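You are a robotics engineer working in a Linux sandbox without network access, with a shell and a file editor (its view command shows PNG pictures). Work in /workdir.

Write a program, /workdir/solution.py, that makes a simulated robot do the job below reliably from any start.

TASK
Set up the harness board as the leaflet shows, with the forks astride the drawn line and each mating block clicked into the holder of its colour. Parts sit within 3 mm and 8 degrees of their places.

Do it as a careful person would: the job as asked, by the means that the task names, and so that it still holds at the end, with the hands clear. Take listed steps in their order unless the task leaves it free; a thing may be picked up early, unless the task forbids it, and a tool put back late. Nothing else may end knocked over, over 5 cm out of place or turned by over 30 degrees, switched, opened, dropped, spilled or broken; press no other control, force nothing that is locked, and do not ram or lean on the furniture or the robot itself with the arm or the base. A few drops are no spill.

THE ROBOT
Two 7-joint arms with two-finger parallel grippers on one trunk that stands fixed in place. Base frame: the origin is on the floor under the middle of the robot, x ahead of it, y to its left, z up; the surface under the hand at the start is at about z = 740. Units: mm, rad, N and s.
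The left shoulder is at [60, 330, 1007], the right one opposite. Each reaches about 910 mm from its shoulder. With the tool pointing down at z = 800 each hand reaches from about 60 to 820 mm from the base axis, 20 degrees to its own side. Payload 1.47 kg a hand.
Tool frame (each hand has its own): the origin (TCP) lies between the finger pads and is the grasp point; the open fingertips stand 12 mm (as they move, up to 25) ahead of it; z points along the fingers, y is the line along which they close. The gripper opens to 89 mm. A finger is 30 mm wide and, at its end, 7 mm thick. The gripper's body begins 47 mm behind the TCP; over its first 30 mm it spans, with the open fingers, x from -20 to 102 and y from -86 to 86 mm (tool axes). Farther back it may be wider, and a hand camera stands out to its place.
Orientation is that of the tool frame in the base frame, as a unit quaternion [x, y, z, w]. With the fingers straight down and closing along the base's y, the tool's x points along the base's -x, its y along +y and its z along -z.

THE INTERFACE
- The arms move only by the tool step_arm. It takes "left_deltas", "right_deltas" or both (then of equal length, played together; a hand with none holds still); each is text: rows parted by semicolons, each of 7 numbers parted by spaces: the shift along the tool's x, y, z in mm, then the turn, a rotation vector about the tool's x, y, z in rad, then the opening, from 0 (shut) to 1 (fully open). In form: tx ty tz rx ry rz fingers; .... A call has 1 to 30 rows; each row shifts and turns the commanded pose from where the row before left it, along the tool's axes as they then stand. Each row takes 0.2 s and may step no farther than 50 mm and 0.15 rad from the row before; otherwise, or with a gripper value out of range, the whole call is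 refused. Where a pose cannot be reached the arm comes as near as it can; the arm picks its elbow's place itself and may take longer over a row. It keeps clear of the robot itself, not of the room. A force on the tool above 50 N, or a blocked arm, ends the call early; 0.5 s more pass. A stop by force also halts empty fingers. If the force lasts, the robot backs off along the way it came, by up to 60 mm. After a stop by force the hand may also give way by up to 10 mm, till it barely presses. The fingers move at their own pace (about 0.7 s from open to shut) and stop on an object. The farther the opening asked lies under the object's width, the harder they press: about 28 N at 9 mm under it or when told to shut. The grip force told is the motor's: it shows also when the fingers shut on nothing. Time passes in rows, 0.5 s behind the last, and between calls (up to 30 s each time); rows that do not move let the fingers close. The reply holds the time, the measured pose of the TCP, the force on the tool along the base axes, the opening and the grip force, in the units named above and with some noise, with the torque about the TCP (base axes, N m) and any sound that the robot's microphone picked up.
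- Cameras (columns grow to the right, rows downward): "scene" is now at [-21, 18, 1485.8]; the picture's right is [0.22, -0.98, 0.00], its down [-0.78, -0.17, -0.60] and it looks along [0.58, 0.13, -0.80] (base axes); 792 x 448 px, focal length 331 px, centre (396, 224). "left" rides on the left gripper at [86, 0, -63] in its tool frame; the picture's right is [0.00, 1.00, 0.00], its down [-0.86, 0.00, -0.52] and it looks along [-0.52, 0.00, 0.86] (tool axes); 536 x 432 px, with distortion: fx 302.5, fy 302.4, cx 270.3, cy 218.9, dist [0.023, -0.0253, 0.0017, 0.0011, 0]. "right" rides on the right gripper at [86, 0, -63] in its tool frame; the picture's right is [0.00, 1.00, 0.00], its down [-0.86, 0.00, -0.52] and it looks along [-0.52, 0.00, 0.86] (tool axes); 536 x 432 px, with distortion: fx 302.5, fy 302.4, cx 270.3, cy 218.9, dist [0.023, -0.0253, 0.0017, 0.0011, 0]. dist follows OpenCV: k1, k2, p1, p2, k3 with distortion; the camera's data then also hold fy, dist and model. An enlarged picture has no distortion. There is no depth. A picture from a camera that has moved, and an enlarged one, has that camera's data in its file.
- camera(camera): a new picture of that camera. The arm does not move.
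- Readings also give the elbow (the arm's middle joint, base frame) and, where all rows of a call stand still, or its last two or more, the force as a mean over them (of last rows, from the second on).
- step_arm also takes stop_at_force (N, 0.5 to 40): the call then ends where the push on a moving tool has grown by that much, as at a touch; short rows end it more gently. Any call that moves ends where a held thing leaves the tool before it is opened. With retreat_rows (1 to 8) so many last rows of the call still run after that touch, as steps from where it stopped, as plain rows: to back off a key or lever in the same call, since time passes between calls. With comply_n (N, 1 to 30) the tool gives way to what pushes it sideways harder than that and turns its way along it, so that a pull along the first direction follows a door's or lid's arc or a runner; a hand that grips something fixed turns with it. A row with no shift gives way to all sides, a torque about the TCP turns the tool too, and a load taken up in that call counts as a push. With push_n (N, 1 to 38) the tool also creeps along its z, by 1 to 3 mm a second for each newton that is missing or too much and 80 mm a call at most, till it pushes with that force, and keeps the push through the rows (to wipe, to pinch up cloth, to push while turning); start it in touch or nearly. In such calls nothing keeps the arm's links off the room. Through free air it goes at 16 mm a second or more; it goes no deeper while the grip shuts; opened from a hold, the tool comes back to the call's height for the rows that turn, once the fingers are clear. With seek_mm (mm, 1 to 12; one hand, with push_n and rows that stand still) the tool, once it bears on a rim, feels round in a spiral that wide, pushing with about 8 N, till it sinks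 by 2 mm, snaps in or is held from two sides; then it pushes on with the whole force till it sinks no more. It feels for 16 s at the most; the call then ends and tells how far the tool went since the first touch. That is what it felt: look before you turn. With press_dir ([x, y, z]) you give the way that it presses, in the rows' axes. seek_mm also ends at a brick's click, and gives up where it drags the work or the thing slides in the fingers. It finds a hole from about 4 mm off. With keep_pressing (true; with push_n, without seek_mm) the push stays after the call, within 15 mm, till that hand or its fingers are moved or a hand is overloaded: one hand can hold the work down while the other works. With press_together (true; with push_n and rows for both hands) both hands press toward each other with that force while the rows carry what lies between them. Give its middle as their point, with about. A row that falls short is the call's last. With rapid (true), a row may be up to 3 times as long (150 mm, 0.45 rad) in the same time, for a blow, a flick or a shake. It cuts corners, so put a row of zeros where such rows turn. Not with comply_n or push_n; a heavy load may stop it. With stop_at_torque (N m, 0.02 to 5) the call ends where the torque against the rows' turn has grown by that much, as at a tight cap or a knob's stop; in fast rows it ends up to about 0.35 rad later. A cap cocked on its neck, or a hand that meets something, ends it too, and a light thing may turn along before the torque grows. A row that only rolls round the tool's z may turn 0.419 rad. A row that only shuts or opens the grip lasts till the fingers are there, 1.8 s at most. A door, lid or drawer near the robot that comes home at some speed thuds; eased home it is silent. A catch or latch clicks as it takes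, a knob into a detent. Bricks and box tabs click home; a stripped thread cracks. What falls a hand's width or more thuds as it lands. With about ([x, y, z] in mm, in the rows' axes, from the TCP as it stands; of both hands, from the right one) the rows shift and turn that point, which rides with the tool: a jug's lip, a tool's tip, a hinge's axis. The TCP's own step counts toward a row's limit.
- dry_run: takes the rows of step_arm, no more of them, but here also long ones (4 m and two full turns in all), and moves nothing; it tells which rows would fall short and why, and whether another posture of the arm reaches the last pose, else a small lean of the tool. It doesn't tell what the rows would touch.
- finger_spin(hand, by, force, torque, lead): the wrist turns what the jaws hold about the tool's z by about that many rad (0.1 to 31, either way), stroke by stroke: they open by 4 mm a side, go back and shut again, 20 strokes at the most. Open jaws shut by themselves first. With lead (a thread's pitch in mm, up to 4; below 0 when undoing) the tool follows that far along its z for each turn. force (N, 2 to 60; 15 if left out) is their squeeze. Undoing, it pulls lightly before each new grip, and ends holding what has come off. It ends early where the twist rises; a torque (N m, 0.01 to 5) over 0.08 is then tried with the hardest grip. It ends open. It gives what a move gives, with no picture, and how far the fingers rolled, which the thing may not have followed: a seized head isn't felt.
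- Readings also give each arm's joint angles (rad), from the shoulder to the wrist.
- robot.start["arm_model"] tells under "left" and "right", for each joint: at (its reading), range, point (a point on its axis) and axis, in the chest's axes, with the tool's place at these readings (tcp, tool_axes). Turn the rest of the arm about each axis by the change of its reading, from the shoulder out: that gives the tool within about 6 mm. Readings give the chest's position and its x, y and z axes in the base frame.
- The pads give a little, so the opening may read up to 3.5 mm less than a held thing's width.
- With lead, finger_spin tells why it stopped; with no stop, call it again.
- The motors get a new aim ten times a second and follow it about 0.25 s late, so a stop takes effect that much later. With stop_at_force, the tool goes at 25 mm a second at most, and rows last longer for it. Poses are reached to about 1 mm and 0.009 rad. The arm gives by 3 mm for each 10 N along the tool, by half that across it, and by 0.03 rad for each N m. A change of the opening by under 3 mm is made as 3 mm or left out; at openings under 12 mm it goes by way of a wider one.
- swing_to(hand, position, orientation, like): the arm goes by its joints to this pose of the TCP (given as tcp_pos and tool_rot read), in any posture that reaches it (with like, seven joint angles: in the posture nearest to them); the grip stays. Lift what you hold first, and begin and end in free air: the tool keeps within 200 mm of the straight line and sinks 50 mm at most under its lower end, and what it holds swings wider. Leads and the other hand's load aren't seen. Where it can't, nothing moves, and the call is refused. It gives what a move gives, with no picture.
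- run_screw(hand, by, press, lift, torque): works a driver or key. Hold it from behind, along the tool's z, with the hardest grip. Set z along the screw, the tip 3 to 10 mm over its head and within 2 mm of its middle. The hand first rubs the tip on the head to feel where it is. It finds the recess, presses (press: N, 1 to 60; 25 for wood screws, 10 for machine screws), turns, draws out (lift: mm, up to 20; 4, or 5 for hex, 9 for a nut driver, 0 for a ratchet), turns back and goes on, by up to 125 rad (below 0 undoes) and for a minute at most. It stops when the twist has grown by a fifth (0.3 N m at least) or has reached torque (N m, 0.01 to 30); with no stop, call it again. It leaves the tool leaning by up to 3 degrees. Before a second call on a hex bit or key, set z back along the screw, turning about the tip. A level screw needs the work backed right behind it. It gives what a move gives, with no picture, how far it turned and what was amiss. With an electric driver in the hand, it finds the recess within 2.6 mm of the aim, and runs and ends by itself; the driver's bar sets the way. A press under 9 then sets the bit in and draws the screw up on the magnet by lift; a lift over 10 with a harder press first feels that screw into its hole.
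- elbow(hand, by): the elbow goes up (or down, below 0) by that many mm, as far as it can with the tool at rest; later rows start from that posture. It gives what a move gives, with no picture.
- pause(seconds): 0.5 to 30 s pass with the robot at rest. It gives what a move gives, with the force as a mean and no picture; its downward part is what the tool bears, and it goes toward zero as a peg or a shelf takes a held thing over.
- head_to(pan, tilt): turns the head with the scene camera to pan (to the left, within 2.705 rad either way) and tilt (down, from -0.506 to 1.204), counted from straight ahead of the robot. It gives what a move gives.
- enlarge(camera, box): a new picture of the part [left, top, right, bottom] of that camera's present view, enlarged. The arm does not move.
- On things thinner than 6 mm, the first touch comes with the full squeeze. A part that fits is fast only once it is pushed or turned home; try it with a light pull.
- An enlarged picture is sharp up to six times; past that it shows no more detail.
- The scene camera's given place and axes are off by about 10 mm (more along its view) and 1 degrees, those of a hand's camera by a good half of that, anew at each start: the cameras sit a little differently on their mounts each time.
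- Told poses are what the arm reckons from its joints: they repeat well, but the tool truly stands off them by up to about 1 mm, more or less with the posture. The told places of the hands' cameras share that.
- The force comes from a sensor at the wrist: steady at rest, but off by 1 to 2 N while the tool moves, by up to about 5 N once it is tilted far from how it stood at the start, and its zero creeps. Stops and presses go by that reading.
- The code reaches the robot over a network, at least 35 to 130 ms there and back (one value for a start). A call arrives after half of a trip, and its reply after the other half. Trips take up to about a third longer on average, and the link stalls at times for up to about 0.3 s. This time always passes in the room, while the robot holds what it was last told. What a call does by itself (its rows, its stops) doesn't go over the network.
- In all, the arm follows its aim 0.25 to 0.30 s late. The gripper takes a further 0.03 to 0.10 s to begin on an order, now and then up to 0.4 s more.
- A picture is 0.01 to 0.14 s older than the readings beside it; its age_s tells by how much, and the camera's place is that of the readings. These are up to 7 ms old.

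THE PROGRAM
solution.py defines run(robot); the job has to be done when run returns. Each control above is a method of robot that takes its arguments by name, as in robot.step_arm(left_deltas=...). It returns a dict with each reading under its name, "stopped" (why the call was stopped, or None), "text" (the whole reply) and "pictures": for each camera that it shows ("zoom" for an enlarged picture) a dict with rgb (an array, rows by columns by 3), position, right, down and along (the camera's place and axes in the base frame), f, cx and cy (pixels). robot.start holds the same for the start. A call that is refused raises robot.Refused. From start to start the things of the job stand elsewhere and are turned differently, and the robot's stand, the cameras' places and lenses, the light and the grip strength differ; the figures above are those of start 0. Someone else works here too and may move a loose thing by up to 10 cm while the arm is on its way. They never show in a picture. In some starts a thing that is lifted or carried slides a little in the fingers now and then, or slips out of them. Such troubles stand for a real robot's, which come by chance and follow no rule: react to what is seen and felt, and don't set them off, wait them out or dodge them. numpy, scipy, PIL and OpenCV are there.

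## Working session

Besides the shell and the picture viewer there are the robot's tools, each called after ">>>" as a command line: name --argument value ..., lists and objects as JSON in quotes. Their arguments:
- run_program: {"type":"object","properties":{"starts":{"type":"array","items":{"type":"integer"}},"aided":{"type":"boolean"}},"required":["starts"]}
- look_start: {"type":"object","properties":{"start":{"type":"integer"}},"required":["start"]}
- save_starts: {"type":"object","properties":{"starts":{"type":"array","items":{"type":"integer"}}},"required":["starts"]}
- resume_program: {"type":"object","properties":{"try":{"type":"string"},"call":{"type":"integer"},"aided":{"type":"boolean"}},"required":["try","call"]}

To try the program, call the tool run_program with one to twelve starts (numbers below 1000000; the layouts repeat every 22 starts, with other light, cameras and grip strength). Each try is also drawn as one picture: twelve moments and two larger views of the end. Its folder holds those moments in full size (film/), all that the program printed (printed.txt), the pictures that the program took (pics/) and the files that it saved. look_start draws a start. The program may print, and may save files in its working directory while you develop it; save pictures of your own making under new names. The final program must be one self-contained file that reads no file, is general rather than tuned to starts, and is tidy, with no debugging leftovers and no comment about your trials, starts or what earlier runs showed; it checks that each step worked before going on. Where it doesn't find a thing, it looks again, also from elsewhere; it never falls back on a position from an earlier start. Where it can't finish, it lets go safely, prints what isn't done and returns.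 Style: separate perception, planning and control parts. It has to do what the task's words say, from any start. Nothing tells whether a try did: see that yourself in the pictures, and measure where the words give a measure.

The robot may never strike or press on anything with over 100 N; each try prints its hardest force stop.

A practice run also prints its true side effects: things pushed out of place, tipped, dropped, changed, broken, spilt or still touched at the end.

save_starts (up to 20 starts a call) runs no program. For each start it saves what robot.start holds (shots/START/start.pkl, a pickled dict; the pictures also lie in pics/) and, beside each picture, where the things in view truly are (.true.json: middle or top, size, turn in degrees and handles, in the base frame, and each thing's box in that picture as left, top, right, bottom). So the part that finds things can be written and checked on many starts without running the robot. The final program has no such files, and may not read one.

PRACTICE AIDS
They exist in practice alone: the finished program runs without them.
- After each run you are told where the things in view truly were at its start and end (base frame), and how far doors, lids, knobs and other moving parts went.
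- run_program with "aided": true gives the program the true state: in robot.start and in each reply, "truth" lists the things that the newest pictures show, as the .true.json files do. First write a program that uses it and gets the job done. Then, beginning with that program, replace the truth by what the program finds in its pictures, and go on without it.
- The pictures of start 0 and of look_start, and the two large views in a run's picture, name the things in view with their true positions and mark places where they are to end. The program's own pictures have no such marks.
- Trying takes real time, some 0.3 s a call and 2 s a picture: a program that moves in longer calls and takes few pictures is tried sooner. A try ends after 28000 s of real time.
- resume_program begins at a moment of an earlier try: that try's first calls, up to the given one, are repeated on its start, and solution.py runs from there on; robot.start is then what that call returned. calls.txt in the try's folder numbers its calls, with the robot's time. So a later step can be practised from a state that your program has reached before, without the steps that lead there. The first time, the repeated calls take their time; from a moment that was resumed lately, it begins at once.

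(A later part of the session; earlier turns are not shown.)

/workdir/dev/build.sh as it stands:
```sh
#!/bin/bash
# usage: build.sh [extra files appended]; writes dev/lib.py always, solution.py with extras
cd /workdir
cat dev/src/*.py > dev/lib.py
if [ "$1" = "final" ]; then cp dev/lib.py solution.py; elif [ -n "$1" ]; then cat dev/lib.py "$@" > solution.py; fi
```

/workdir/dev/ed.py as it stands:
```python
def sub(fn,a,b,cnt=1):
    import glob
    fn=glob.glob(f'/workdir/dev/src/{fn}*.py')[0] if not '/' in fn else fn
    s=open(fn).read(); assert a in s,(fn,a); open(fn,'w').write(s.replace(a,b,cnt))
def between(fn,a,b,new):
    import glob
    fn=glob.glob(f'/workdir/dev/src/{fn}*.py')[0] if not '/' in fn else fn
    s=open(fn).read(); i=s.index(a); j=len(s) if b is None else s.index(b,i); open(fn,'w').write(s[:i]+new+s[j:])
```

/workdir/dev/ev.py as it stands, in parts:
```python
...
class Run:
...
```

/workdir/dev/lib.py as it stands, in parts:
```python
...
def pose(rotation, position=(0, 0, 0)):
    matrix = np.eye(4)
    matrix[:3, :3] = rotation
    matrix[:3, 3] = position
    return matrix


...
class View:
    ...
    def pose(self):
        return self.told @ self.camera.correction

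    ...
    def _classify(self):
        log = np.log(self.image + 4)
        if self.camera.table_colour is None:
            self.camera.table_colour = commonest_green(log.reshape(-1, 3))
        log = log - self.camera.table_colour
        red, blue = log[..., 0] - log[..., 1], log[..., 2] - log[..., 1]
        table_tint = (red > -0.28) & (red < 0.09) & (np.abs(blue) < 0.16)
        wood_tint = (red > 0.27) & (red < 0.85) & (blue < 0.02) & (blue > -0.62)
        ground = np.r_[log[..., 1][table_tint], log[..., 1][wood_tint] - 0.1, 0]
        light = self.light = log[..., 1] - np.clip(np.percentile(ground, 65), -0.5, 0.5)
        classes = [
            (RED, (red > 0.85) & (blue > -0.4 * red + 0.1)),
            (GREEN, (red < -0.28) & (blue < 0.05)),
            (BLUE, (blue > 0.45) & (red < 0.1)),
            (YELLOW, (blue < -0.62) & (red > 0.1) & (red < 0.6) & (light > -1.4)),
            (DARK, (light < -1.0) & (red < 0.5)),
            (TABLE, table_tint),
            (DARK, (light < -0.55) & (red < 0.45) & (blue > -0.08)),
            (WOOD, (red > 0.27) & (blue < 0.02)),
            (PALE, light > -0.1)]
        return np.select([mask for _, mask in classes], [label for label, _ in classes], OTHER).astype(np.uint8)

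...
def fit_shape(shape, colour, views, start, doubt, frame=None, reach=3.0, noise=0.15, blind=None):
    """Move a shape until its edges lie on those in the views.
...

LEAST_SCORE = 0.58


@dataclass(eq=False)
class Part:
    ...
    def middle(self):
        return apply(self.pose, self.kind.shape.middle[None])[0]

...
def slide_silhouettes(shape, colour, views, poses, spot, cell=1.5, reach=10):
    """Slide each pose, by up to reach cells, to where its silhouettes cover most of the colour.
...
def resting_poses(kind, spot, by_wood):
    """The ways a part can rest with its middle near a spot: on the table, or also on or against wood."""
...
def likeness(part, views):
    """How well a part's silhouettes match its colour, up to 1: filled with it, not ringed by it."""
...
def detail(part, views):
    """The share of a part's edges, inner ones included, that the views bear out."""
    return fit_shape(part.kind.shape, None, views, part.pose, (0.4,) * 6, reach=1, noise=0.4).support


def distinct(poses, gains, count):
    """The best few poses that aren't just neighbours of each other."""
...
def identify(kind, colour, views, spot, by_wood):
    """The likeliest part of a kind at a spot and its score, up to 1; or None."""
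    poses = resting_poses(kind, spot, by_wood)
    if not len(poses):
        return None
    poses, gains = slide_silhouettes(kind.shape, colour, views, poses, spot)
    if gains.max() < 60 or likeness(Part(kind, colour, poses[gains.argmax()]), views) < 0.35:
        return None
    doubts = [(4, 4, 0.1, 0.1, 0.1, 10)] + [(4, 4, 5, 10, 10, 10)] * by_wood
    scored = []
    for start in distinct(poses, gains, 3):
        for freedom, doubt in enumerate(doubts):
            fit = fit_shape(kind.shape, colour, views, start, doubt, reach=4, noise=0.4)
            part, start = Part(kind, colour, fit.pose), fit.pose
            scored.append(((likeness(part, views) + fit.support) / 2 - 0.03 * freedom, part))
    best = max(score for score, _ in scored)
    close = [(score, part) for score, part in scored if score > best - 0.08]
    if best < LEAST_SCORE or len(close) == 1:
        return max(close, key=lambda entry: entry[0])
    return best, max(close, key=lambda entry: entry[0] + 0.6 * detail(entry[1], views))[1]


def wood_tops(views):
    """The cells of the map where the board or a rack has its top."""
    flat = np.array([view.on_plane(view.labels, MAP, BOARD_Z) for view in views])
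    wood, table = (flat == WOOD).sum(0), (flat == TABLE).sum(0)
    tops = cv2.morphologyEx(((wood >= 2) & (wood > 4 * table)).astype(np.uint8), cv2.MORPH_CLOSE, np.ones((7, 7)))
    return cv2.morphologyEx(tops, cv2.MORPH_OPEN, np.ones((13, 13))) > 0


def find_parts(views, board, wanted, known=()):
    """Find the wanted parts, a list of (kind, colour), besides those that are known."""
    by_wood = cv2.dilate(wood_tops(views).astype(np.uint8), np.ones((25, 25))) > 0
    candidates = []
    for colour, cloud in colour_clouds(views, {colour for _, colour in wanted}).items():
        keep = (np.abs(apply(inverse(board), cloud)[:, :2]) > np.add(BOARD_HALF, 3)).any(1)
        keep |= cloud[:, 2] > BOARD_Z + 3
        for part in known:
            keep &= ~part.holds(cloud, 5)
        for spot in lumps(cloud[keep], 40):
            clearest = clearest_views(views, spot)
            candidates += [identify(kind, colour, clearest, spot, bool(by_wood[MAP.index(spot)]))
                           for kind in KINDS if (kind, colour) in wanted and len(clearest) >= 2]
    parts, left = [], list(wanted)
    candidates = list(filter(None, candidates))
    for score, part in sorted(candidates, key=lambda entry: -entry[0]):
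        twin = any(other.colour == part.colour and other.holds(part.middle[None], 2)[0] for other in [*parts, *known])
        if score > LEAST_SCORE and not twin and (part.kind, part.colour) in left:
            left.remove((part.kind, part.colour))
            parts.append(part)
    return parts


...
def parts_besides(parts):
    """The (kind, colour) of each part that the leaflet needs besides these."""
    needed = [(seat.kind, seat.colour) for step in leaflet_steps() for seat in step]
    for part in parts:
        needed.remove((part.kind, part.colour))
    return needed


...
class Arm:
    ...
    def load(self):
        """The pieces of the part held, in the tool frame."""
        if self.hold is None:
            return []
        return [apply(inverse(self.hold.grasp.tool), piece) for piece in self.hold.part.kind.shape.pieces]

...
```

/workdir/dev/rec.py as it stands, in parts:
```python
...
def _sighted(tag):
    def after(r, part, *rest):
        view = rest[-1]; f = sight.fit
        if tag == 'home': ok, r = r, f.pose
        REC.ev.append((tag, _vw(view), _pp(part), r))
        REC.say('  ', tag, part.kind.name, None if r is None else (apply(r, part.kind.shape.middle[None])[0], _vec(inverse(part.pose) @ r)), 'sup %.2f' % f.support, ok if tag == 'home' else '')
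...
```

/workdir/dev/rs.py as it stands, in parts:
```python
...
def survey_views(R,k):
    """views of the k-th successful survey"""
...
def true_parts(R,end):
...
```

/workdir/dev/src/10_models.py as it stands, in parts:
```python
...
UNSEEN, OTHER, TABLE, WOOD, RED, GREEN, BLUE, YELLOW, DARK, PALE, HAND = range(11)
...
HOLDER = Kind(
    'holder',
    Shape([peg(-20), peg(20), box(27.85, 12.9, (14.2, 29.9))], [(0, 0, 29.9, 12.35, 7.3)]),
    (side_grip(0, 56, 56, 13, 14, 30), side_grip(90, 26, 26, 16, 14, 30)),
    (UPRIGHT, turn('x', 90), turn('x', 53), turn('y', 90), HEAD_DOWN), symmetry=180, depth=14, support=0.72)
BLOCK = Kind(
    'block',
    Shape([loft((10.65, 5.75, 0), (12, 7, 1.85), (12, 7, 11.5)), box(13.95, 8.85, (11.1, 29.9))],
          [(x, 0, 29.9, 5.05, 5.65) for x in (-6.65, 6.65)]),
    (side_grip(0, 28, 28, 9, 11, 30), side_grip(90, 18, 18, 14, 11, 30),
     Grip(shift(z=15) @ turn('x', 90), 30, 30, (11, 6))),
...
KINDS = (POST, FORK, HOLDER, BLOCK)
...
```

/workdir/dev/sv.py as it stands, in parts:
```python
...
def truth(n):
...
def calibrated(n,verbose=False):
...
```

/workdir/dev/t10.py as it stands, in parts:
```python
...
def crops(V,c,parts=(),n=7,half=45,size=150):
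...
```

```bash
cd /workdir/dev; export OMP_NUM_THREADS=1 OPENBLAS_NUM_THREADS=1; python - <<'E'
from ed import *
sub('20',"(GREEN, (red < -0.28) & (blue < 0.05)),","(GREEN, (red < -0.28) & (blue < 0.05) | (red < -0.15) & (blue < -0.08)),")
sub('20',"(BLUE, (blue > 0.45) & (red < 0.1)),","(BLUE, (blue > 0.45) & (red < 0.1)),")
E
./build.sh; cat > t31.py <<'E'
from rs import *
import sv,lib
LOG=[]
def identify(kind,colour,views,spot,by_wood):
    poses=resting_poses(kind,spot,by_wood)
    if not len(poses): return None
    poses,gains=slide_silhouettes(kind.shape,colour,views,poses,spot)
    if gains.max()<40: return None
    starts=distinct(poses,gains,3);l0=[likeness(Part(kind,colour,s),views) for s in starts]
    if max(l0)<0.2: return None
    sc=[]
    for start in starts:
        for freedom,doubt in enumerate([(4,4,.1,.1,.1,10)]+[(4,4,5,10,10,10)]*by_wood):
            fit=fit_shape(kind.shape,colour,views,start,doubt,reach=4,noise=0.4);p=Part(kind,colour,fit.pose);start=fit.pose
            f=(likeness(p,views),fit.support,detail(p,views));sc.append((np.mean(f)-0.03*freedom,f,p))
    s,f,p=max(sc,key=lambda e:e[0]);LOG.append((p,s,f,gains.max(),l0[0],max(l0)));return None
lib.identify=identify
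def job(a):
    LOG.clear()
    if isinstance(a,int):
        cams,views,board=sv.calibrated(a);V=views['left']+views['right'];T={(k,c,tuple(p)):(y,ti) for k,c,p,y,ti in sv.truth(a)[0]};seated=[]
    else:
        R=Run(a[0]);e,V=survey_views(R,a[1]);board=e[2];T=true_parts(R,e[1])
        P=[Part(KINDS[k],c,W,s) for k,c,W,s in e[3]];blocks=[p.colour for p in P if p.kind is BLOCK and p.seat]
        seated=[p for p in P if p.seat and (p.kind is not HOLDER or p.colour in blocks)]
    lib.find_parts(V,board,parts_besides(seated),seated);out=[]
    for p,s,f,g,l0,l1 in LOG:
        d=min([(np.linalg.norm(p.middle-c),k is p.kind,abs(np.degrees(np.arccos(np.clip(p.pose[2,2],-1,1)))-T[k,col,c][1])) for k,col,c in T if col==p.colour],default=(999,0,0))
        out.append((a,p.kind.name,p.colour,p.middle.round(),'true' if d[0]<4 and d[1] and d[2]<12 else 'twin' if d[0]<30 else 'false',s,*f,g,l0,l1))
    return out
if __name__=='__main__':
    from multiprocessing import Pool
    jobs=list(range(22,44))
    for d in sorted(glob.glob('/workdir/runs/02[03]*')): jobs+=[(d.split('/')[-1],k) for k in range(min(3,open(d+'/log.txt').read().count('SURVEY')))]
    with Pool(2) as P: pickle.dump(sum(P.map(job,jobs,1),[]),open('t31.pkl','wb'))
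E
time python t31.py; cat > t32.py <<'E'
import pickle,numpy as np
L=pickle.load(open('t31.pkl','rb'))
def f(r): return f'   {r[0]} {r[2]} {r[3].astype(int).tolist()} '+' '.join('%.2f'%x for x in r[5:])
for k in ('post','fork','holder','block'):
    for lab,sg in(('true',1),('false',-1),('twin',-1)):
        rows=sorted([r for r in L if r[1]==k and r[4]==lab],key=lambda r:sg*r[5]);print(k,lab,len(rows))
        for r in rows[:3 if lab!='twin' else 2]: print(f(r))
E
python t32.py
```

```text
post true 156
   ('023_start51', 0) 7 [378, 298, 771] 0.76 0.74 0.73 0.79 342.58 0.52 0.52
   27 7 [403, 439, 771] 0.77 0.59 0.90 0.82 293.68 0.60 0.60
   27 7 [725, 133, 771] 0.77 0.90 0.74 0.67 571.00 0.91 0.91
post false 11
   33 7 [663, 568, 750] 0.37 0.24 0.36 0.50 147.98 0.25 0.25
   33 7 [600, 347, 771] 0.33 0.39 0.31 0.29 186.06 0.43 0.43
   31 7 [615, 613, 750] 0.33 0.14 0.39 0.47 126.07 0.21 0.21
post twin 10
   40 7 [440, 94, 771] 0.81 0.80 0.80 0.83 302.00 0.10 0.25
   ('020_start5', 2) 7 [577, 77, 791] 0.79 0.92 0.83 0.63 324.70 0.92 0.92
fork true 201
   ('023_start45', 1) 8 [415, 213, 747] 0.72 0.70 0.67 0.78 630.83 0.38 0.38
   23 8 [516, 62, 747] 0.76 0.82 0.68 0.79 798.10 0.81 0.81
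   ('023_start45', 2) 8 [515, 61, 747] 0.76 0.84 0.70 0.76 784.76 0.79 0.79
fork false 470
   ('020_start8', 1) 8 [640, 539, 752] 0.60 0.66 0.54 0.59 393.77 0.64 0.64
   ('023_start45', 1) 8 [620, -248, 746] 0.58 0.60 0.61 0.63 409.27 0.35 0.35
   35 8 [567, 563, 747] 0.57 0.68 0.54 0.49 663.70 0.67 0.67
fork twin 5
   ('020_start17', 1) 8 [387, 152, 747] 0.63 0.71 0.54 0.65 565.60 0.69 0.69
   24 8 [670, 276, 752] 0.42 0.51 0.36 0.38 564.91 0.53 0.53
holder true 166
   ('023_start45', 0) 5 [800, -402, 755] 0.54 0.60 0.52 0.50 1328.94 0.43 0.43
   29 5 [411, -78, 756] 0.68 0.81 0.67 0.64 944.14 0.53 0.53
   ('023_start45', 1) 4 [562, -510, 755] 0.74 0.88 0.65 0.68 828.99 0.39 0.46
holder false 1
   ('020_start17', 2) 6 [727, -14, 789] 0.36 0.50 0.29 0.37 521.58 0.43 0.43
holder twin 240
   ('023_start49', 2) 4 [562, 243, 765] 0.77 0.92 0.84 0.63 1090.15 0.51 0.52
   43 6 [763, -286, 751] 0.70 0.84 0.69 0.56 1435.37 0.83 0.83
block true 168
   ('023_start45', 2) 4 [671, -357, 749] 0.68 0.63 0.74 0.68 508.91 0.62 0.64
   ('023_start45', 1) 4 [671, -358, 749] 0.69 0.66 0.72 0.68 548.04 0.68 0.68
   ('023_start49', 1) 5 [424, -270, 749] 0.72 0.61 0.77 0.77 503.61 0.60 0.60
block false 7
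   39 6 [1035, -154, 775] 0.47 0.50 0.45 0.55 193.89 0.46 0.50
   ('020_start8', 1) 6 [955, -216, 764] 0.41 0.48 0.37 0.39 128.15 0.47 0.47
   29 6 [333, -20, 775] 0.41 0.46 0.41 0.36 379.16 0.48 0.48
block twin 190
   34 4 [663, -173, 768] 0.67 0.77 0.77 0.57 746.06 0.76 0.76
   26 4 [707, -80, 755] 0.67 0.70 0.75 0.56 413.31 0.52 0.64
real	5m59.073s
user	11m39.131s
sys	0m5.953s
```

```bash
cd /workdir/dev; export OMP_NUM_THREADS=1 OPENBLAS_NUM_THREADS=1; python - <<'E'
from rs import *
from t10 import crops
import sv
rows=[]
for d,k,c in (('023_start45',0,(800,-402,755)),('020_start17',1,(387,152,747)),('023_start49',2,(562,243,765))):
    R=Run(d);e,V=survey_views(R,k);P=[Part(KINDS[k],c,W,s) for k,c,W,s in e[3]];rows.append(crops(V,c,P,n=9))
    print([(k[0].name,k[2],v) for k,v in true_parts(R,e[1]).items() if np.linalg.norm(np.array(k[2])-c)<30])
cams,views,board=sv.calibrated(40);rows.append(crops(views['left']+views['right'],(440,94,771),n=9));print([t[2:] for t in sv.truth(40)[0] if np.linalg.norm(t[2]-(440,94,771))<40])
cv2.imwrite('a.png',np.vstack(rows))
E
```

```text
[('holder', (799.0, -403.0, 755.0), (29.0, 0))]
[('fork', (385.0, 157.0, 747.0), (29.0, 93))]
[('holder', (562.0, 237.0, 761.0), (-1.0, 0))]
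[(array([442.,  91., 770.]), -92.0, 0)]
```

View /workdir/dev/a.png

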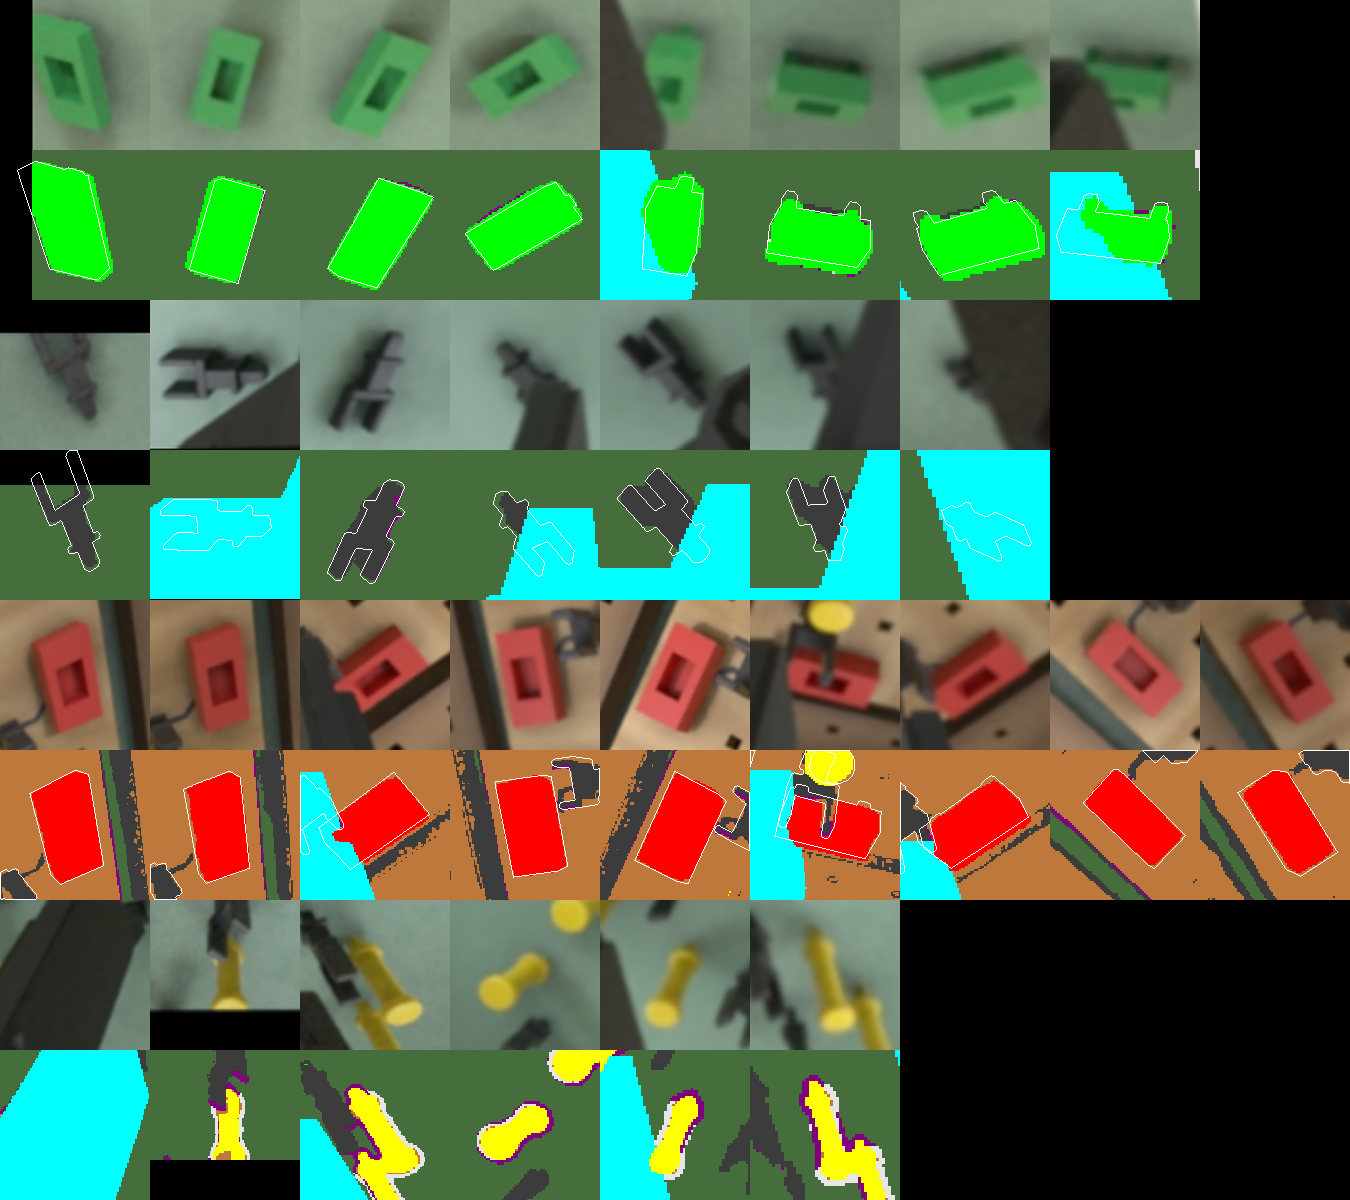

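```bash
cd /workdir/dev; export OMP_NUM_THREADS=1 OPENBLAS_NUM_THREADS=1; python - <<'E'
from ed import *
between('24','''    if gains.max() < 60 or''','def wood_tops','''    starts = distinct(poses, gains, 3) if gains.max() > 60 else []
    if all(likeness(Part(kind, colour, start), views) < 0.3 for start in starts):
        return None
    doubts = [(4, 4, 0.1, 0.1, 0.1, 10)] + [(4, 4, 5, 10, 10, 10)] * by_wood
    scored = []
    for start in starts:
        for freedom, doubt in enumerate(doubts):
            fit = fit_shape(kind.shape, colour, views, start, doubt, reach=4, noise=0.4)
            part, start = Part(kind, colour, fit.pose), fit.pose
            scored.append(((likeness(part, views) + fit.support + detail(part, views)) / 3 - 0.03 * freedom, part))
    score, part = max(scored, key=lambda entry: entry[0])
    return (score, part) if score > (0.61 if colour == DARK else 0.5) else None


''')
sub('24','''LEAST_SCORE = 0.58


''','')
sub('24','if score > LEAST_SCORE and not twin','if not twin')
E
./build.sh; time python t29.py all 020 023; sed -i 's/def after(r, part, \*rest):/def after(r, part, *rest):/' rec.py; ./build.sh dev/rec.py
```

```text
25 14 15 ['fork 8 (np.float64(309.0), np.float64(-55.0), np.float64(771.0)) tilt 0 <- none']
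27 14 12 ['block 4 (np.float64(304.0), np.float64(27.0), np.float64(749.0)) tilt 90 <- none']
('020_start5', 3) 13 19 ['fork 8 (579.0, 117.0, 777.0) tilt 0 <- none', 'post 7 (578.0, 77.0, 776.0) tilt 0 <- none', 'block 5 (498.0, 59.0, 780.0) tilt 0 <- none', 'block 6 (636.0, -4.0, 780.0) tilt 0 <- none']
('020_start6', 1) 14 14 []
('023_start56', 3) 14 5 []
53 surveys
real	5m15.483s
user	10m16.920s
sys	0m6.171s
```

>>> run_program --starts '[55,57,58,59,60,62,63,64,65,78]' --aided true

```text
start 55: the program ran to its end; ended at 1240 s after 754 calls; force stops 0; side effects: none; picture: runs/024_start55/film.png
truly, at the start (base frame, mm): harness board middle [428.0, -43.0, 750.0], turned 3.0 degrees; wire fork middle [567.0, 283.0, 771.0], turned -40.0 degrees; wire fork middle [612.0, -71.0, 771.0], turned 53.0 degrees; wire fork middle [884.0, 144.0, 771.0], turned 60.0 degrees; wire fork middle [665.0, -18.0, 771.0], turned 24.0 degrees; wire fork middle [764.0, 126.0, 771.0], turned 21.0 degrees; corner post middle [470.0, 158.0, 770.0], turned -15.0 degrees; corner post middle [660.0, 26.0, 770.0], turned -123.0 degrees; corner post middle [741.0, 292.0, 770.0], turned 28.0 degrees; corner post middle [652.0, 298.0, 770.0], turned 108.0 degrees; green holder middle [758.0, -82.0, 755.0], turned -85.0 degrees; red holder middle [752.0, -173.0, 755.0], turned 71.0 degrees; blue holder middle [526.0, -205.0, 755.0], turned -21.0 degrees; green mating block middle [670.0, -128.0, 749.0], turned 120.0 degrees; red mating block middle [507.0, -393.0, 749.0], turned 150.0 degrees; blue mating block middle [417.0, -199.0, 749.0], turned -123.0 degrees
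truly, at the end (base frame, mm): harness board middle [428.0, -43.0, 750.0], turned 3.0 degrees; wire fork middle [506.0, 2.0, 777.0], turned -86.0 degrees; wire fork middle [470.0, -81.0, 777.0], turned -177.0 degrees; wire fork middle [348.0, -47.0, 777.0], turned -88.0 degrees; wire fork middle [428.0, -43.0, 777.0], turned 94.0 degrees; wire fork middle [386.0, -5.0, 777.0], turned 3.0 degrees; corner post middle [468.0, -40.0, 776.0], turned -88.0 degrees; corner post middle [304.0, 31.0, 776.0], turned -176.0 degrees; corner post middle [388.0, -45.0, 776.0], turned 90.0 degrees; corner post middle [384.0, 35.0, 776.0], turned 179.0 degrees; green holder middle [493.0, -119.0, 761.0], turned 3.0 degrees; red holder middle [310.0, -69.0, 761.0], turned -87.0 degrees; blue holder middle [545.0, 24.0, 761.0], turned -87.0 degrees; green mating block middle [493.0, -119.0, 780.0], turned 3.0 degrees; red mating block middle [310.0, -69.0, 780.0], turned -87.0 degrees; blue mating block middle [545.0, 24.0, 780.0], turned -87.0 degrees
Setback: the right arm cannot get there (it found no way there; nothing moved).
Setback: the right arm cannot get there (it found no way there; nothing moved).
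Setback: the green block at column 4.5, row 4 does not go in.
The board is set up.
calls 755 real 1342 in robot 1116

start 57: the program ran to its end; ended at 858 s after 508 calls; force stops 0; side effects: none; picture: runs/024_start57/film.png
truly, at the start (base frame, mm): harness board middle [481.0, -29.0, 750.0], turned -174.0 degrees; wire fork middle [704.0, 45.0, 771.0], turned -16.0 degrees; wire fork middle [365.0, 163.0, 771.0], turned -21.0 degrees; wire fork middle [726.0, 228.0, 747.0], turned 90.0 degrees; wire fork middle [495.0, 135.0, 771.0], turned -87.0 degrees; wire fork middle [669.0, -79.0, 771.0], turned 84.0 degrees; corner post middle [581.0, 315.0, 770.0], turned -52.0 degrees; corner post middle [737.0, -2.0, 770.0], turned 179.0 degrees; corner post middle [634.0, 331.0, 770.0], turned 131.0 degrees; corner post middle [750.0, 321.0, 770.0], turned 136.0 degrees; green holder middle [745.0, -299.0, 755.0], turned 160.0 degrees; red holder middle [674.0, -316.0, 755.0], turned -114.0 degrees; blue holder middle [411.0, -258.0, 755.0], turned 83.0 degrees; green mating block middle [718.0, -75.0, 749.0], turned -160.0 degrees; red mating block middle [682.0, -160.0, 749.0], turned 93.0 degrees; blue mating block middle [549.0, -399.0, 749.0], turned 72.0 degrees
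truly, at the end (base frame, mm): harness board middle [481.0, -29.0, 750.0], turned -174.0 degrees; wire fork middle [437.0, 7.0, 777.0], turned -174.0 degrees; wire fork middle [525.0, -64.0, 777.0], turned -174.0 degrees; wire fork middle [405.0, -76.0, 777.0], turned 96.0 degrees; wire fork middle [560.0, -21.0, 777.0], turned 96.0 degrees; wire fork middle [481.0, -29.0, 777.0], turned 96.0 degrees; corner post middle [520.0, -25.0, 776.0], turned -84.0 degrees; corner post middle [441.0, -33.0, 776.0], turned 5.0 degrees; corner post middle [529.0, -104.0, 776.0], turned 98.0 degrees; corner post middle [608.0, -96.0, 776.0], turned 96.0 degrees; green holder middle [413.0, 44.0, 761.0], turned 6.0 degrees; red holder middle [598.0, 4.0, 761.0], turned -84.0 degrees; blue holder middle [368.0, -101.0, 761.0], turned 96.0 degrees; green mating block middle [413.0, 44.0, 780.0], turned 6.0 degrees; red mating block middle [598.0, 4.0, 780.0], turned -84.0 degrees; blue mating block middle [368.0, -101.0, 780.0], turned 96.0 degrees
The board is set up.
calls 509 real 968 in robot 758

start 58: the program ran to its end; ended at 1381 s after 804 calls; force stops 0; side effects: none; picture: runs/024_start58/film.png
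truly, at the start (base frame, mm): harness board middle [583.0, 44.0, 750.0], turned -90.0 degrees; wire fork middle [673.0, 374.0, 771.0], turned -20.0 degrees; wire fork middle [757.0, 336.0, 771.0], turned 138.0 degrees; wire fork middle [365.0, 210.0, 771.0], turned 16.0 degrees; wire fork middle [418.0, 40.0, 771.0], turned -35.0 degrees; wire fork middle [719.0, 131.0, 771.0], turned 3.0 degrees; corner post middle [402.0, 285.0, 770.0], turned 110.0 degrees; corner post middle [423.0, 131.0, 770.0], turned -158.0 degrees; corner post middle [533.0, 388.0, 770.0], turned -173.0 degrees; corner post middle [363.0, 127.0, 770.0], turned 74.0 degrees; green holder middle [474.0, -336.0, 755.0], turned -144.0 degrees; red holder middle [409.0, -55.0, 755.0], turned 175.0 degrees; blue holder middle [411.0, -171.0, 755.0], turned -44.0 degrees; green mating block middle [477.0, -275.0, 749.0], turned 11.0 degrees; red mating block middle [570.0, -307.0, 749.0], turned -159.0 degrees; blue mating block middle [674.0, -293.0, 749.0], turned -100.0 degrees
truly, at the end (base frame, mm): harness board middle [584.0, 44.0, 750.0], turned -90.0 degrees; wire fork middle [624.0, 84.0, 777.0], turned -90.0 degrees; wire fork middle [584.0, 44.0, 777.0], turned 179.0 degrees; wire fork middle [584.0, 124.0, 777.0], turned 0.0 degrees; wire fork middle [623.0, -36.0, 777.0], turned 0.0 degrees; wire fork middle [543.0, 4.0, 777.0], turned -90.0 degrees; corner post middle [584.0, 84.0, 776.0], turned 90.0 degrees; corner post middle [665.0, 164.0, 776.0], turned 179.0 degrees; corner post middle [664.0, 83.0, 776.0], turned 179.0 degrees; corner post middle [583.0, 4.0, 776.0], turned -90.0 degrees; green holder middle [503.0, -15.0, 761.0], turned 90.0 degrees; red holder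 middle [565.0, 164.0, 761.0], turned 0.0 degrees; blue holder middle [643.0, -76.0, 761.0], turned 0.0 degrees; green mating block middle [503.0, -15.0, 780.0], turned 90.0 degrees; red mating block middle [565.0, 164.0, 780.0], turned -1.0 degrees; blue mating block middle [643.0, -76.0, 780.0], turned 180.0 degrees
Setback: the left arm was stopped on its way.
Setback: the left arm has no free way.
Setback: the left arm has no free way.
Setback: the left arm was stopped on its way.
The board is set up.
calls 805 real 1500 in robot 1196

start 59: the program ran to its end; ended at 1215 s after 704 calls; force stops 0; side effects: none; picture: runs/024_start59/film.png
truly, at the start (base frame, mm): harness board middle [603.0, 50.0, 750.0], turned -91.0 degrees; wire fork middle [375.0, 70.0, 771.0], turned -120.0 degrees; wire fork middle [732.0, 243.0, 771.0], turned 20.0 degrees; wire fork middle [455.0, 52.0, 771.0], turned -132.0 degrees; wire fork middle [394.0, 316.0, 771.0], turned 63.0 degrees; wire fork middle [639.0, 383.0, 771.0], turned 111.0 degrees; corner post middle [795.0, 318.0, 770.0], turned 64.0 degrees; corner post middle [753.0, 354.0, 770.0], turned 22.0 degrees; corner post middle [361.0, 122.0, 770.0], turned 18.0 degrees; corner post middle [742.0, 120.0, 770.0], turned 65.0 degrees; green holder middle [384.0, -235.0, 755.0], turned -167.0 degrees; red holder middle [525.0, -312.0, 755.0], turned 72.0 degrees; blue holder middle [358.0, -57.0, 755.0], turned -161.0 degrees; green mating block middle [611.0, -386.0, 749.0], turned -80.0 degrees; red mating block middle [745.0, 16.0, 749.0], turned 126.0 degrees; blue mating block middle [334.0, -325.0, 749.0], turned -72.0 degrees
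truly, at the end (base frame, mm): harness board middle [603.0, 50.0, 750.0], turned -91.0 degrees; wire fork middle [642.0, -30.0, 777.0], turned -180.0 degrees; wire fork middle [562.0, 11.0, 777.0], turned -91.0 degrees; wire fork middle [644.0, 90.0, 777.0], turned -91.0 degrees; wire fork middle [604.0, 131.0, 777.0], turned -1.0 degrees; wire fork middle [603.0, 50.0, 777.0], turned 179.0 degrees; corner post middle [604.0, 91.0, 776.0], turned -91.0 degrees; corner post middle [603.0, 10.0, 776.0], turned -90.0 degrees; corner post middle [685.0, 169.0, 776.0], turned 1.0 degrees; corner post middle [684.0, 89.0, 776.0], turned -1.0 degrees; green holder middle [523.0, -8.0, 761.0], turned -91.0 degrees; red holder middle [585.0, 171.0, 761.0], turned -1.0 degrees; blue holder middle [662.0, -70.0, 761.0], turned -1.0 degrees; green mating block middle [523.0, -8.0, 780.0], turned 89.0 degrees; red mating block middle [585.0, 171.0, 780.0], turned -1.0 degrees; blue mating block middle [662.0, -70.0, 780.0], turned 179.0 degrees
Setback: the fingers missed a block.
Setback: the fingers missed a block.
Setback: a block cannot be taken as it lies.
The board is set up.
calls 705 real 1287 in robot 1059

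start 60: the program ran to its end; ended at 1324 s after 796 calls; force stops 0; side effects: none; picture: runs/024_start60/film.png
truly, at the start (base frame, mm): harness board middle [597.0, 74.0, 750.0], turned -94.0 degrees; wire fork middle [447.0, 466.0, 771.0], turned -91.0 degrees; wire fork middle [344.0, 229.0, 771.0], turned -51.0 degrees; wire fork middle [783.0, 392.0, 771.0], turned -34.0 degrees; wire fork middle [722.0, 328.0, 771.0], turned 106.0 degrees; wire fork middle [587.0, 449.0, 771.0], turned 119.0 degrees; corner post middle [385.0, 395.0, 770.0], turned 84.0 degrees; corner post middle [459.0, 409.0, 770.0], turned 166.0 degrees; corner post middle [545.0, 398.0, 770.0], turned -119.0 degrees; corner post middle [392.0, 224.0, 770.0], turned 131.0 degrees; green holder middle [793.0, -186.0, 755.0], turned 171.0 degrees; red holder middle [525.0, -262.0, 755.0], turned -155.0 degrees; blue holder middle [387.0, -190.0, 755.0], turned -2.0 degrees; green mating block middle [711.0, -259.0, 749.0], turned -149.0 degrees; red mating block middle [343.0, 26.0, 749.0], turned -83.0 degrees; blue mating block middle [604.0, -234.0, 749.0], turned 165.0 degrees
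truly, at the end (base frame, mm): harness board middle [597.0, 74.0, 750.0], turned -94.0 degrees; wire fork middle [640.0, 111.0, 777.0], turned -95.0 degrees; wire fork middle [631.0, -9.0, 777.0], turned 176.0 degrees; wire fork middle [604.0, 154.0, 777.0], turned -4.0 degrees; wire fork middle [554.0, 37.0, 777.0], turned 85.0 degrees; wire fork middle [597.0, 74.0, 777.0], turned -4.0 degrees; corner post middle [600.0, 114.0, 776.0], turned -4.0 degrees; corner post middle [686.0, 187.0, 776.0], turned -3.0 degrees; corner post middle [680.0, 108.0, 776.0], turned 84.0 degrees; corner post middle [594.0, 34.0, 776.0], turned -93.0 degrees; green holder middle [513.0, 21.0, 761.0], turned 86.0 degrees; red holder middle [587.0, 195.0, 761.0], turned 176.0 degrees; blue holder middle [648.0, -50.0, 761.0], turned 176.0 degrees; green mating block middle [513.0, 21.0, 780.0], turned 85.0 degrees; red mating block middle [587.0, 195.0, 780.0], turned -4.0 degrees; blue mating block middle [648.0, -50.0, 780.0], turned 176.0 degrees
Setback: the right arm cannot get there (it found no way there; nothing moved).
Setback: the right arm cannot get there (it found no way there; nothing moved).
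Setback: the right arm cannot get there (it found no way there; nothing moved).
Setback: the fingers missed a block.
The board is set up.
calls 797 real 1321 in robot 1093

start 62: the program ran to its end; ended at 833 s after 498 calls; force stops 0; side effects: none; picture: runs/024_start62/film.png
truly, at the start (base frame, mm): harness board middle [644.0, 43.0, 750.0], turned -83.0 degrees; wire fork middle [702.0, 377.0, 747.0], turned 174.0 degrees; wire fork middle [447.0, 170.0, 771.0], turned 102.0 degrees; wire fork middle [795.0, 284.0, 771.0], turned -48.0 degrees; wire fork middle [522.0, 363.0, 771.0], turned 31.0 degrees; wire fork middle [482.0, 78.0, 771.0], turned 125.0 degrees; corner post middle [749.0, 350.0, 750.0], turned 42.0 degrees; corner post middle [797.0, 30.0, 770.0], turned -16.0 degrees; corner post middle [442.0, 91.0, 770.0], turned -92.0 degrees; corner post middle [405.0, 146.0, 770.0], turned 31.0 degrees; green holder middle [438.0, -199.0, 755.0], turned 161.0 degrees; red holder middle [824.0, -276.0, 755.0], turned -172.0 degrees; blue holder middle [681.0, -358.0, 755.0], turned -159.0 degrees; green mating block middle [471.0, -265.0, 749.0], turned 18.0 degrees; red mating block middle [588.0, -284.0, 749.0], turned -14.0 degrees; blue mating block middle [477.0, -142.0, 749.0], turned -87.0 degrees
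truly, at the end (base frame, mm): harness board middle [645.0, 43.0, 750.0], turned -83.0 degrees; wire fork middle [635.0, 123.0, 777.0], turned 7.0 degrees; wire fork middle [680.0, 87.0, 777.0], turned -84.0 degrees; wire fork middle [610.0, -2.0, 777.0], turned -83.0 degrees; wire fork middle [645.0, 43.0, 777.0], turned 7.0 degrees; wire fork middle [694.0, -32.0, 777.0], turned -173.0 degrees; corner post middle [640.0, 83.0, 776.0], turned 4.0 degrees; corner post middle [710.0, 172.0, 776.0], turned 6.0 degrees; corner post middle [650.0, 3.0, 776.0], turned -173.0 degrees; corner post middle [719.0, 92.0, 776.0], turned -172.0 degrees; green holder middle [573.0, -26.0, 761.0], turned -83.0 degrees; red holder middle [611.0, 160.0, 761.0], turned -173.0 degrees; blue holder middle [718.0, -69.0, 761.0], turned -173.0 degrees; green mating block middle [573.0, -26.0, 780.0], turned 97.0 degrees; red mating block middle [611.0, 160.0, 780.0], turned 7.0 degrees; blue mating block middle [718.0, -69.0, 780.0], turned 7.0 degrees
The board is set up.
calls 499 real 964 in robot 779

start 63: the program ran to its end; ended at 936 s after 550 calls; force stops 0; side effects: none; picture: runs/024_start63/film.png
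truly, at the start (base frame, mm): harness board middle [636.0, -66.0, 750.0], turned -92.0 degrees; wire fork middle [324.0, 228.0, 771.0], turned 75.0 degrees; wire fork middle [430.0, 242.0, 771.0], turned -12.0 degrees; wire fork middle [597.0, 291.0, 771.0], turned -176.0 degrees; wire fork middle [423.0, 151.0, 771.0], turned 76.0 degrees; wire fork middle [523.0, 284.0, 771.0], turned -142.0 degrees; corner post middle [666.0, 292.0, 770.0], turned 46.0 degrees; corner post middle [437.0, 98.0, 770.0], turned -120.0 degrees; corner post middle [714.0, 114.0, 770.0], turned 127.0 degrees; corner post middle [767.0, 233.0, 770.0], turned -8.0 degrees; green holder middle [385.0, -158.0, 755.0], turned -31.0 degrees; red holder middle [444.0, -32.0, 755.0], turned -86.0 degrees; blue holder middle [393.0, -428.0, 755.0], turned 60.0 degrees; green mating block middle [332.0, -261.0, 749.0], turned -158.0 degrees; red mating block middle [621.0, -392.0, 749.0], turned -49.0 degrees; blue mating block middle [564.0, -379.0, 749.0], turned 79.0 degrees
truly, at the end (base frame, mm): harness board middle [636.0, -66.0, 750.0], turned -92.0 degrees; wire fork middle [594.0, -104.0, 777.0], turned 88.0 degrees; wire fork middle [673.0, -147.0, 777.0], turned -2.0 degrees; wire fork middle [639.0, 15.0, 777.0], turned -2.0 degrees; wire fork middle [677.0, -27.0, 777.0], turned -92.0 degrees; wire fork middle [636.0, -66.0, 777.0], turned -2.0 degrees; corner post middle [638.0, -26.0, 776.0], turned 87.0 degrees; corner post middle [717.0, -29.0, 776.0], turned 0.0 degrees; corner post middle [720.0, 51.0, 776.0], turned 92.0 degrees; corner post middle [634.0, -106.0, 776.0], turned -3.0 degrees; green holder middle [554.0, -123.0, 761.0], turned 88.0 degrees; red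 holder middle [621.0, 55.0, 761.0], turned 178.0 degrees; blue holder middle [691.0, -188.0, 761.0], turned -2.0 degrees; green mating block middle [554.0, -123.0, 780.0], turned 88.0 degrees; red mating block middle [621.0, 55.0, 780.0], turned 178.0 degrees; blue mating block middle [691.0, -188.0, 780.0], turned 177.0 degrees
Setback: the right hand was stopped as it rose.
The board is set up.
calls 551 real 1036 in robot 856

start 64: the program ran to its end; ended at 911 s after 541 calls; force stops 0; side effects: none; picture: runs/024_start64/film.png
truly, at the start (base frame, mm): harness board middle [589.0, 28.0, 750.0], turned -94.0 degrees; wire fork middle [348.0, 200.0, 771.0], turned -151.0 degrees; wire fork middle [364.0, 276.0, 771.0], turned 172.0 degrees; wire fork middle [630.0, 399.0, 771.0], turned -23.0 degrees; wire fork middle [406.0, 331.0, 771.0], turned -132.0 degrees; wire fork middle [763.0, 303.0, 771.0], turned -123.0 degrees; corner post middle [762.0, 356.0, 770.0], turned 79.0 degrees; corner post middle [395.0, 46.0, 770.0], turned -162.0 degrees; corner post middle [421.0, 102.0, 770.0], turned 165.0 degrees; corner post middle [731.0, 261.0, 770.0], turned 97.0 degrees; green holder middle [397.0, -13.0, 755.0], turned 18.0 degrees; red holder middle [366.0, -95.0, 755.0], turned -109.0 degrees; blue holder middle [695.0, -281.0, 755.0], turned -38.0 degrees; green mating block middle [607.0, -286.0, 749.0], turned -96.0 degrees; red mating block middle [593.0, -352.0, 749.0], turned -156.0 degrees; blue mating block middle [388.0, -165.0, 749.0], turned 143.0 degrees
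truly, at the end (base frame, mm): harness board middle [589.0, 28.0, 750.0], turned -94.0 degrees; wire fork middle [594.0, 109.0, 777.0], turned 176.0 degrees; wire fork middle [624.0, -54.0, 777.0], turned -4.0 degrees; wire fork middle [631.0, 66.0, 777.0], turned 86.0 degrees; wire fork middle [589.0, 28.0, 777.0], turned 176.0 degrees; wire fork middle [546.0, -9.0, 777.0], turned -94.0 degrees; corner post middle [591.0, 68.0, 776.0], turned -4.0 degrees; corner post middle [676.0, 143.0, 776.0], turned -7.0 degrees; corner post middle [671.0, 63.0, 776.0], turned 179.0 degrees; corner post middle [586.0, -11.0, 776.0], turned -93.0 degrees; green holder middle [505.0, -26.0, 761.0], turned 86.0 degrees; red holder middle [577.0, 149.0, 761.0], turned 176.0 degrees; blue holder middle [641.0, -95.0, 761.0], turned -3.0 degrees; green mating block middle [505.0, -26.0, 780.0], turned 86.0 degrees; red mating block middle [577.0, 149.0, 780.0], turned -4.0 degrees; blue mating block middle [641.0, -95.0, 780.0], turned 177.0 degrees
Setback: the right arm was stopped on its way.
The board is set up.
calls 542 real 1005 in robot 801

start 65: the program ran to its end; ended at 1580 s after 864 calls; force stops 0; side effects: none; picture: runs/024_start65/film.png
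truly, at the start (base frame, mm): harness board middle [587.0, 90.0, 750.0], turned -90.0 degrees; wire fork middle [345.0, 132.0, 771.0], turned 48.0 degrees; wire fork middle [416.0, 291.0, 771.0], turned 96.0 degrees; wire fork middle [454.0, 65.0, 771.0], turned -99.0 degrees; wire fork middle [419.0, 214.0, 771.0], turned 139.0 degrees; wire fork middle [426.0, 136.0, 771.0], turned 21.0 degrees; corner post middle [430.0, 408.0, 770.0], turned -44.0 degrees; corner post middle [775.0, 327.0, 770.0], turned -177.0 degrees; corner post middle [752.0, 183.0, 770.0], turned -3.0 degrees; corner post middle [579.0, 428.0, 770.0], turned -170.0 degrees; green holder middle [371.0, -36.0, 755.0], turned -179.0 degrees; red holder middle [670.0, -279.0, 755.0], turned 87.0 degrees; blue holder middle [756.0, -280.0, 755.0], turned -141.0 degrees; green mating block middle [587.0, -238.0, 749.0], turned 120.0 degrees; red mating block middle [729.0, 77.0, 749.0], turned 124.0 degrees; blue mating block middle [390.0, -121.0, 749.0], turned 30.0 degrees
truly, at the end (base frame, mm): harness board middle [587.0, 90.0, 750.0], turned -90.0 degrees; wire fork middle [587.0, 90.0, 777.0], turned -180.0 degrees; wire fork middle [587.0, 170.0, 777.0], turned 0.0 degrees; wire fork middle [627.0, 130.0, 777.0], turned -90.0 degrees; wire fork middle [547.0, 50.0, 777.0], turned 90.0 degrees; wire fork middle [627.0, 10.0, 777.0], turned 0.0 degrees; corner post middle [667.0, 210.0, 776.0], turned 90.0 degrees; corner post middle [587.0, 50.0, 776.0], turned 90.0 degrees; corner post middle [755.0, 114.0, 750.0], turned 108.0 degrees; corner post middle [667.0, 130.0, 776.0], turned 87.0 degrees; green holder middle [507.0, 31.0, 761.0], turned -90.0 degrees; red holder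 middle [567.0, 211.0, 761.0], turned 0.0 degrees; blue holder middle [647.0, -30.0, 761.0], turned 0.0 degrees; green mating block middle [507.0, 31.0, 780.0], turned -90.0 degrees; red mating block middle [729.0, 77.0, 749.0], turned 124.0 degrees; blue mating block middle [647.0, -30.0, 780.0], turned -180.0 degrees
Setback: the left hand was stopped as it rose.
Setback: no post can be taken.
Setback: no post can be taken.
Setback: no post can be taken.
Setback: the right hand met something.
Setback: no block can be taken.
Setback: no block can be taken.
Setback: no block can be taken.
Not done: post at column 2, row 2; red block at column 0, row 2.5.
calls 865 real 1646 in robot 1233

start 78: the program ran to its end; ended at 1027 s after 603 calls; force stops 0; side effects: none; picture: runs/024_start78/film.png
truly, at the start (base frame, mm): harness board middle [637.0, 40.0, 750.0], turned -90.0 degrees; wire fork middle [787.0, 380.0, 771.0], turned -166.0 degrees; wire fork middle [786.0, 336.0, 771.0], turned -33.0 degrees; wire fork middle [553.0, 376.0, 771.0], turned -118.0 degrees; wire fork middle [487.0, 121.0, 771.0], turned 146.0 degrees; wire fork middle [775.0, 171.0, 771.0], turned -174.0 degrees; corner post middle [773.0, 260.0, 770.0], turned 167.0 degrees; corner post middle [416.0, 307.0, 770.0], turned 159.0 degrees; corner post middle [612.0, 366.0, 770.0], turned 68.0 degrees; corner post middle [748.0, 217.0, 770.0], turned -75.0 degrees; green holder middle [557.0, -330.0, 755.0], turned 94.0 degrees; red holder middle [665.0, -188.0, 761.0], turned -83.0 degrees; blue holder middle [388.0, -127.0, 755.0], turned -178.0 degrees; green mating block middle [716.0, -343.0, 749.0], turned 108.0 degrees; red mating block middle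 [483.0, -188.0, 749.0], turned -112.0 degrees; blue mating block middle [662.0, -297.0, 749.0], turned 149.0 degrees
truly, at the end (base frame, mm): harness board middle [637.0, 40.0, 750.0], turned -90.0 degrees; wire fork middle [637.0, 121.0, 777.0], turned -1.0 degrees; wire fork middle [637.0, 40.0, 777.0], turned 0.0 degrees; wire fork middle [677.0, 80.0, 777.0], turned 91.0 degrees; wire fork middle [677.0, -40.0, 777.0], turned 180.0 degrees; wire fork middle [597.0, 0.0, 777.0], turned -89.0 degrees; corner post middle [637.0, 80.0, 776.0], turned 88.0 degrees; corner post middle [717.0, 80.0, 776.0], turned 2.0 degrees; corner post middle [717.0, 160.0, 776.0], turned -89.0 degrees; corner post middle [637.0, 0.0, 776.0], turned -90.0 degrees; green holder middle [557.0, -20.0, 761.0], turned -90.0 degrees; red holder middle [617.0, 160.0, 761.0], turned -180.0 degrees; blue holder middle [697.0, -80.0, 761.0], turned 0.0 degrees; green mating block middle [557.0, -20.0, 780.0], turned 90.0 degrees; red mating block middle [617.0, 160.0, 780.0], turned 0.0 degrees; blue mating block middle [697.0, -80.0, 780.0], turned 1.0 degrees
Setback: the left hand was stopped as it rose.
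Setback: the place of the red holder at column 0, row 2.5 is not in sight.
The board is set up.
calls 604 real 1162 in robot 924
```

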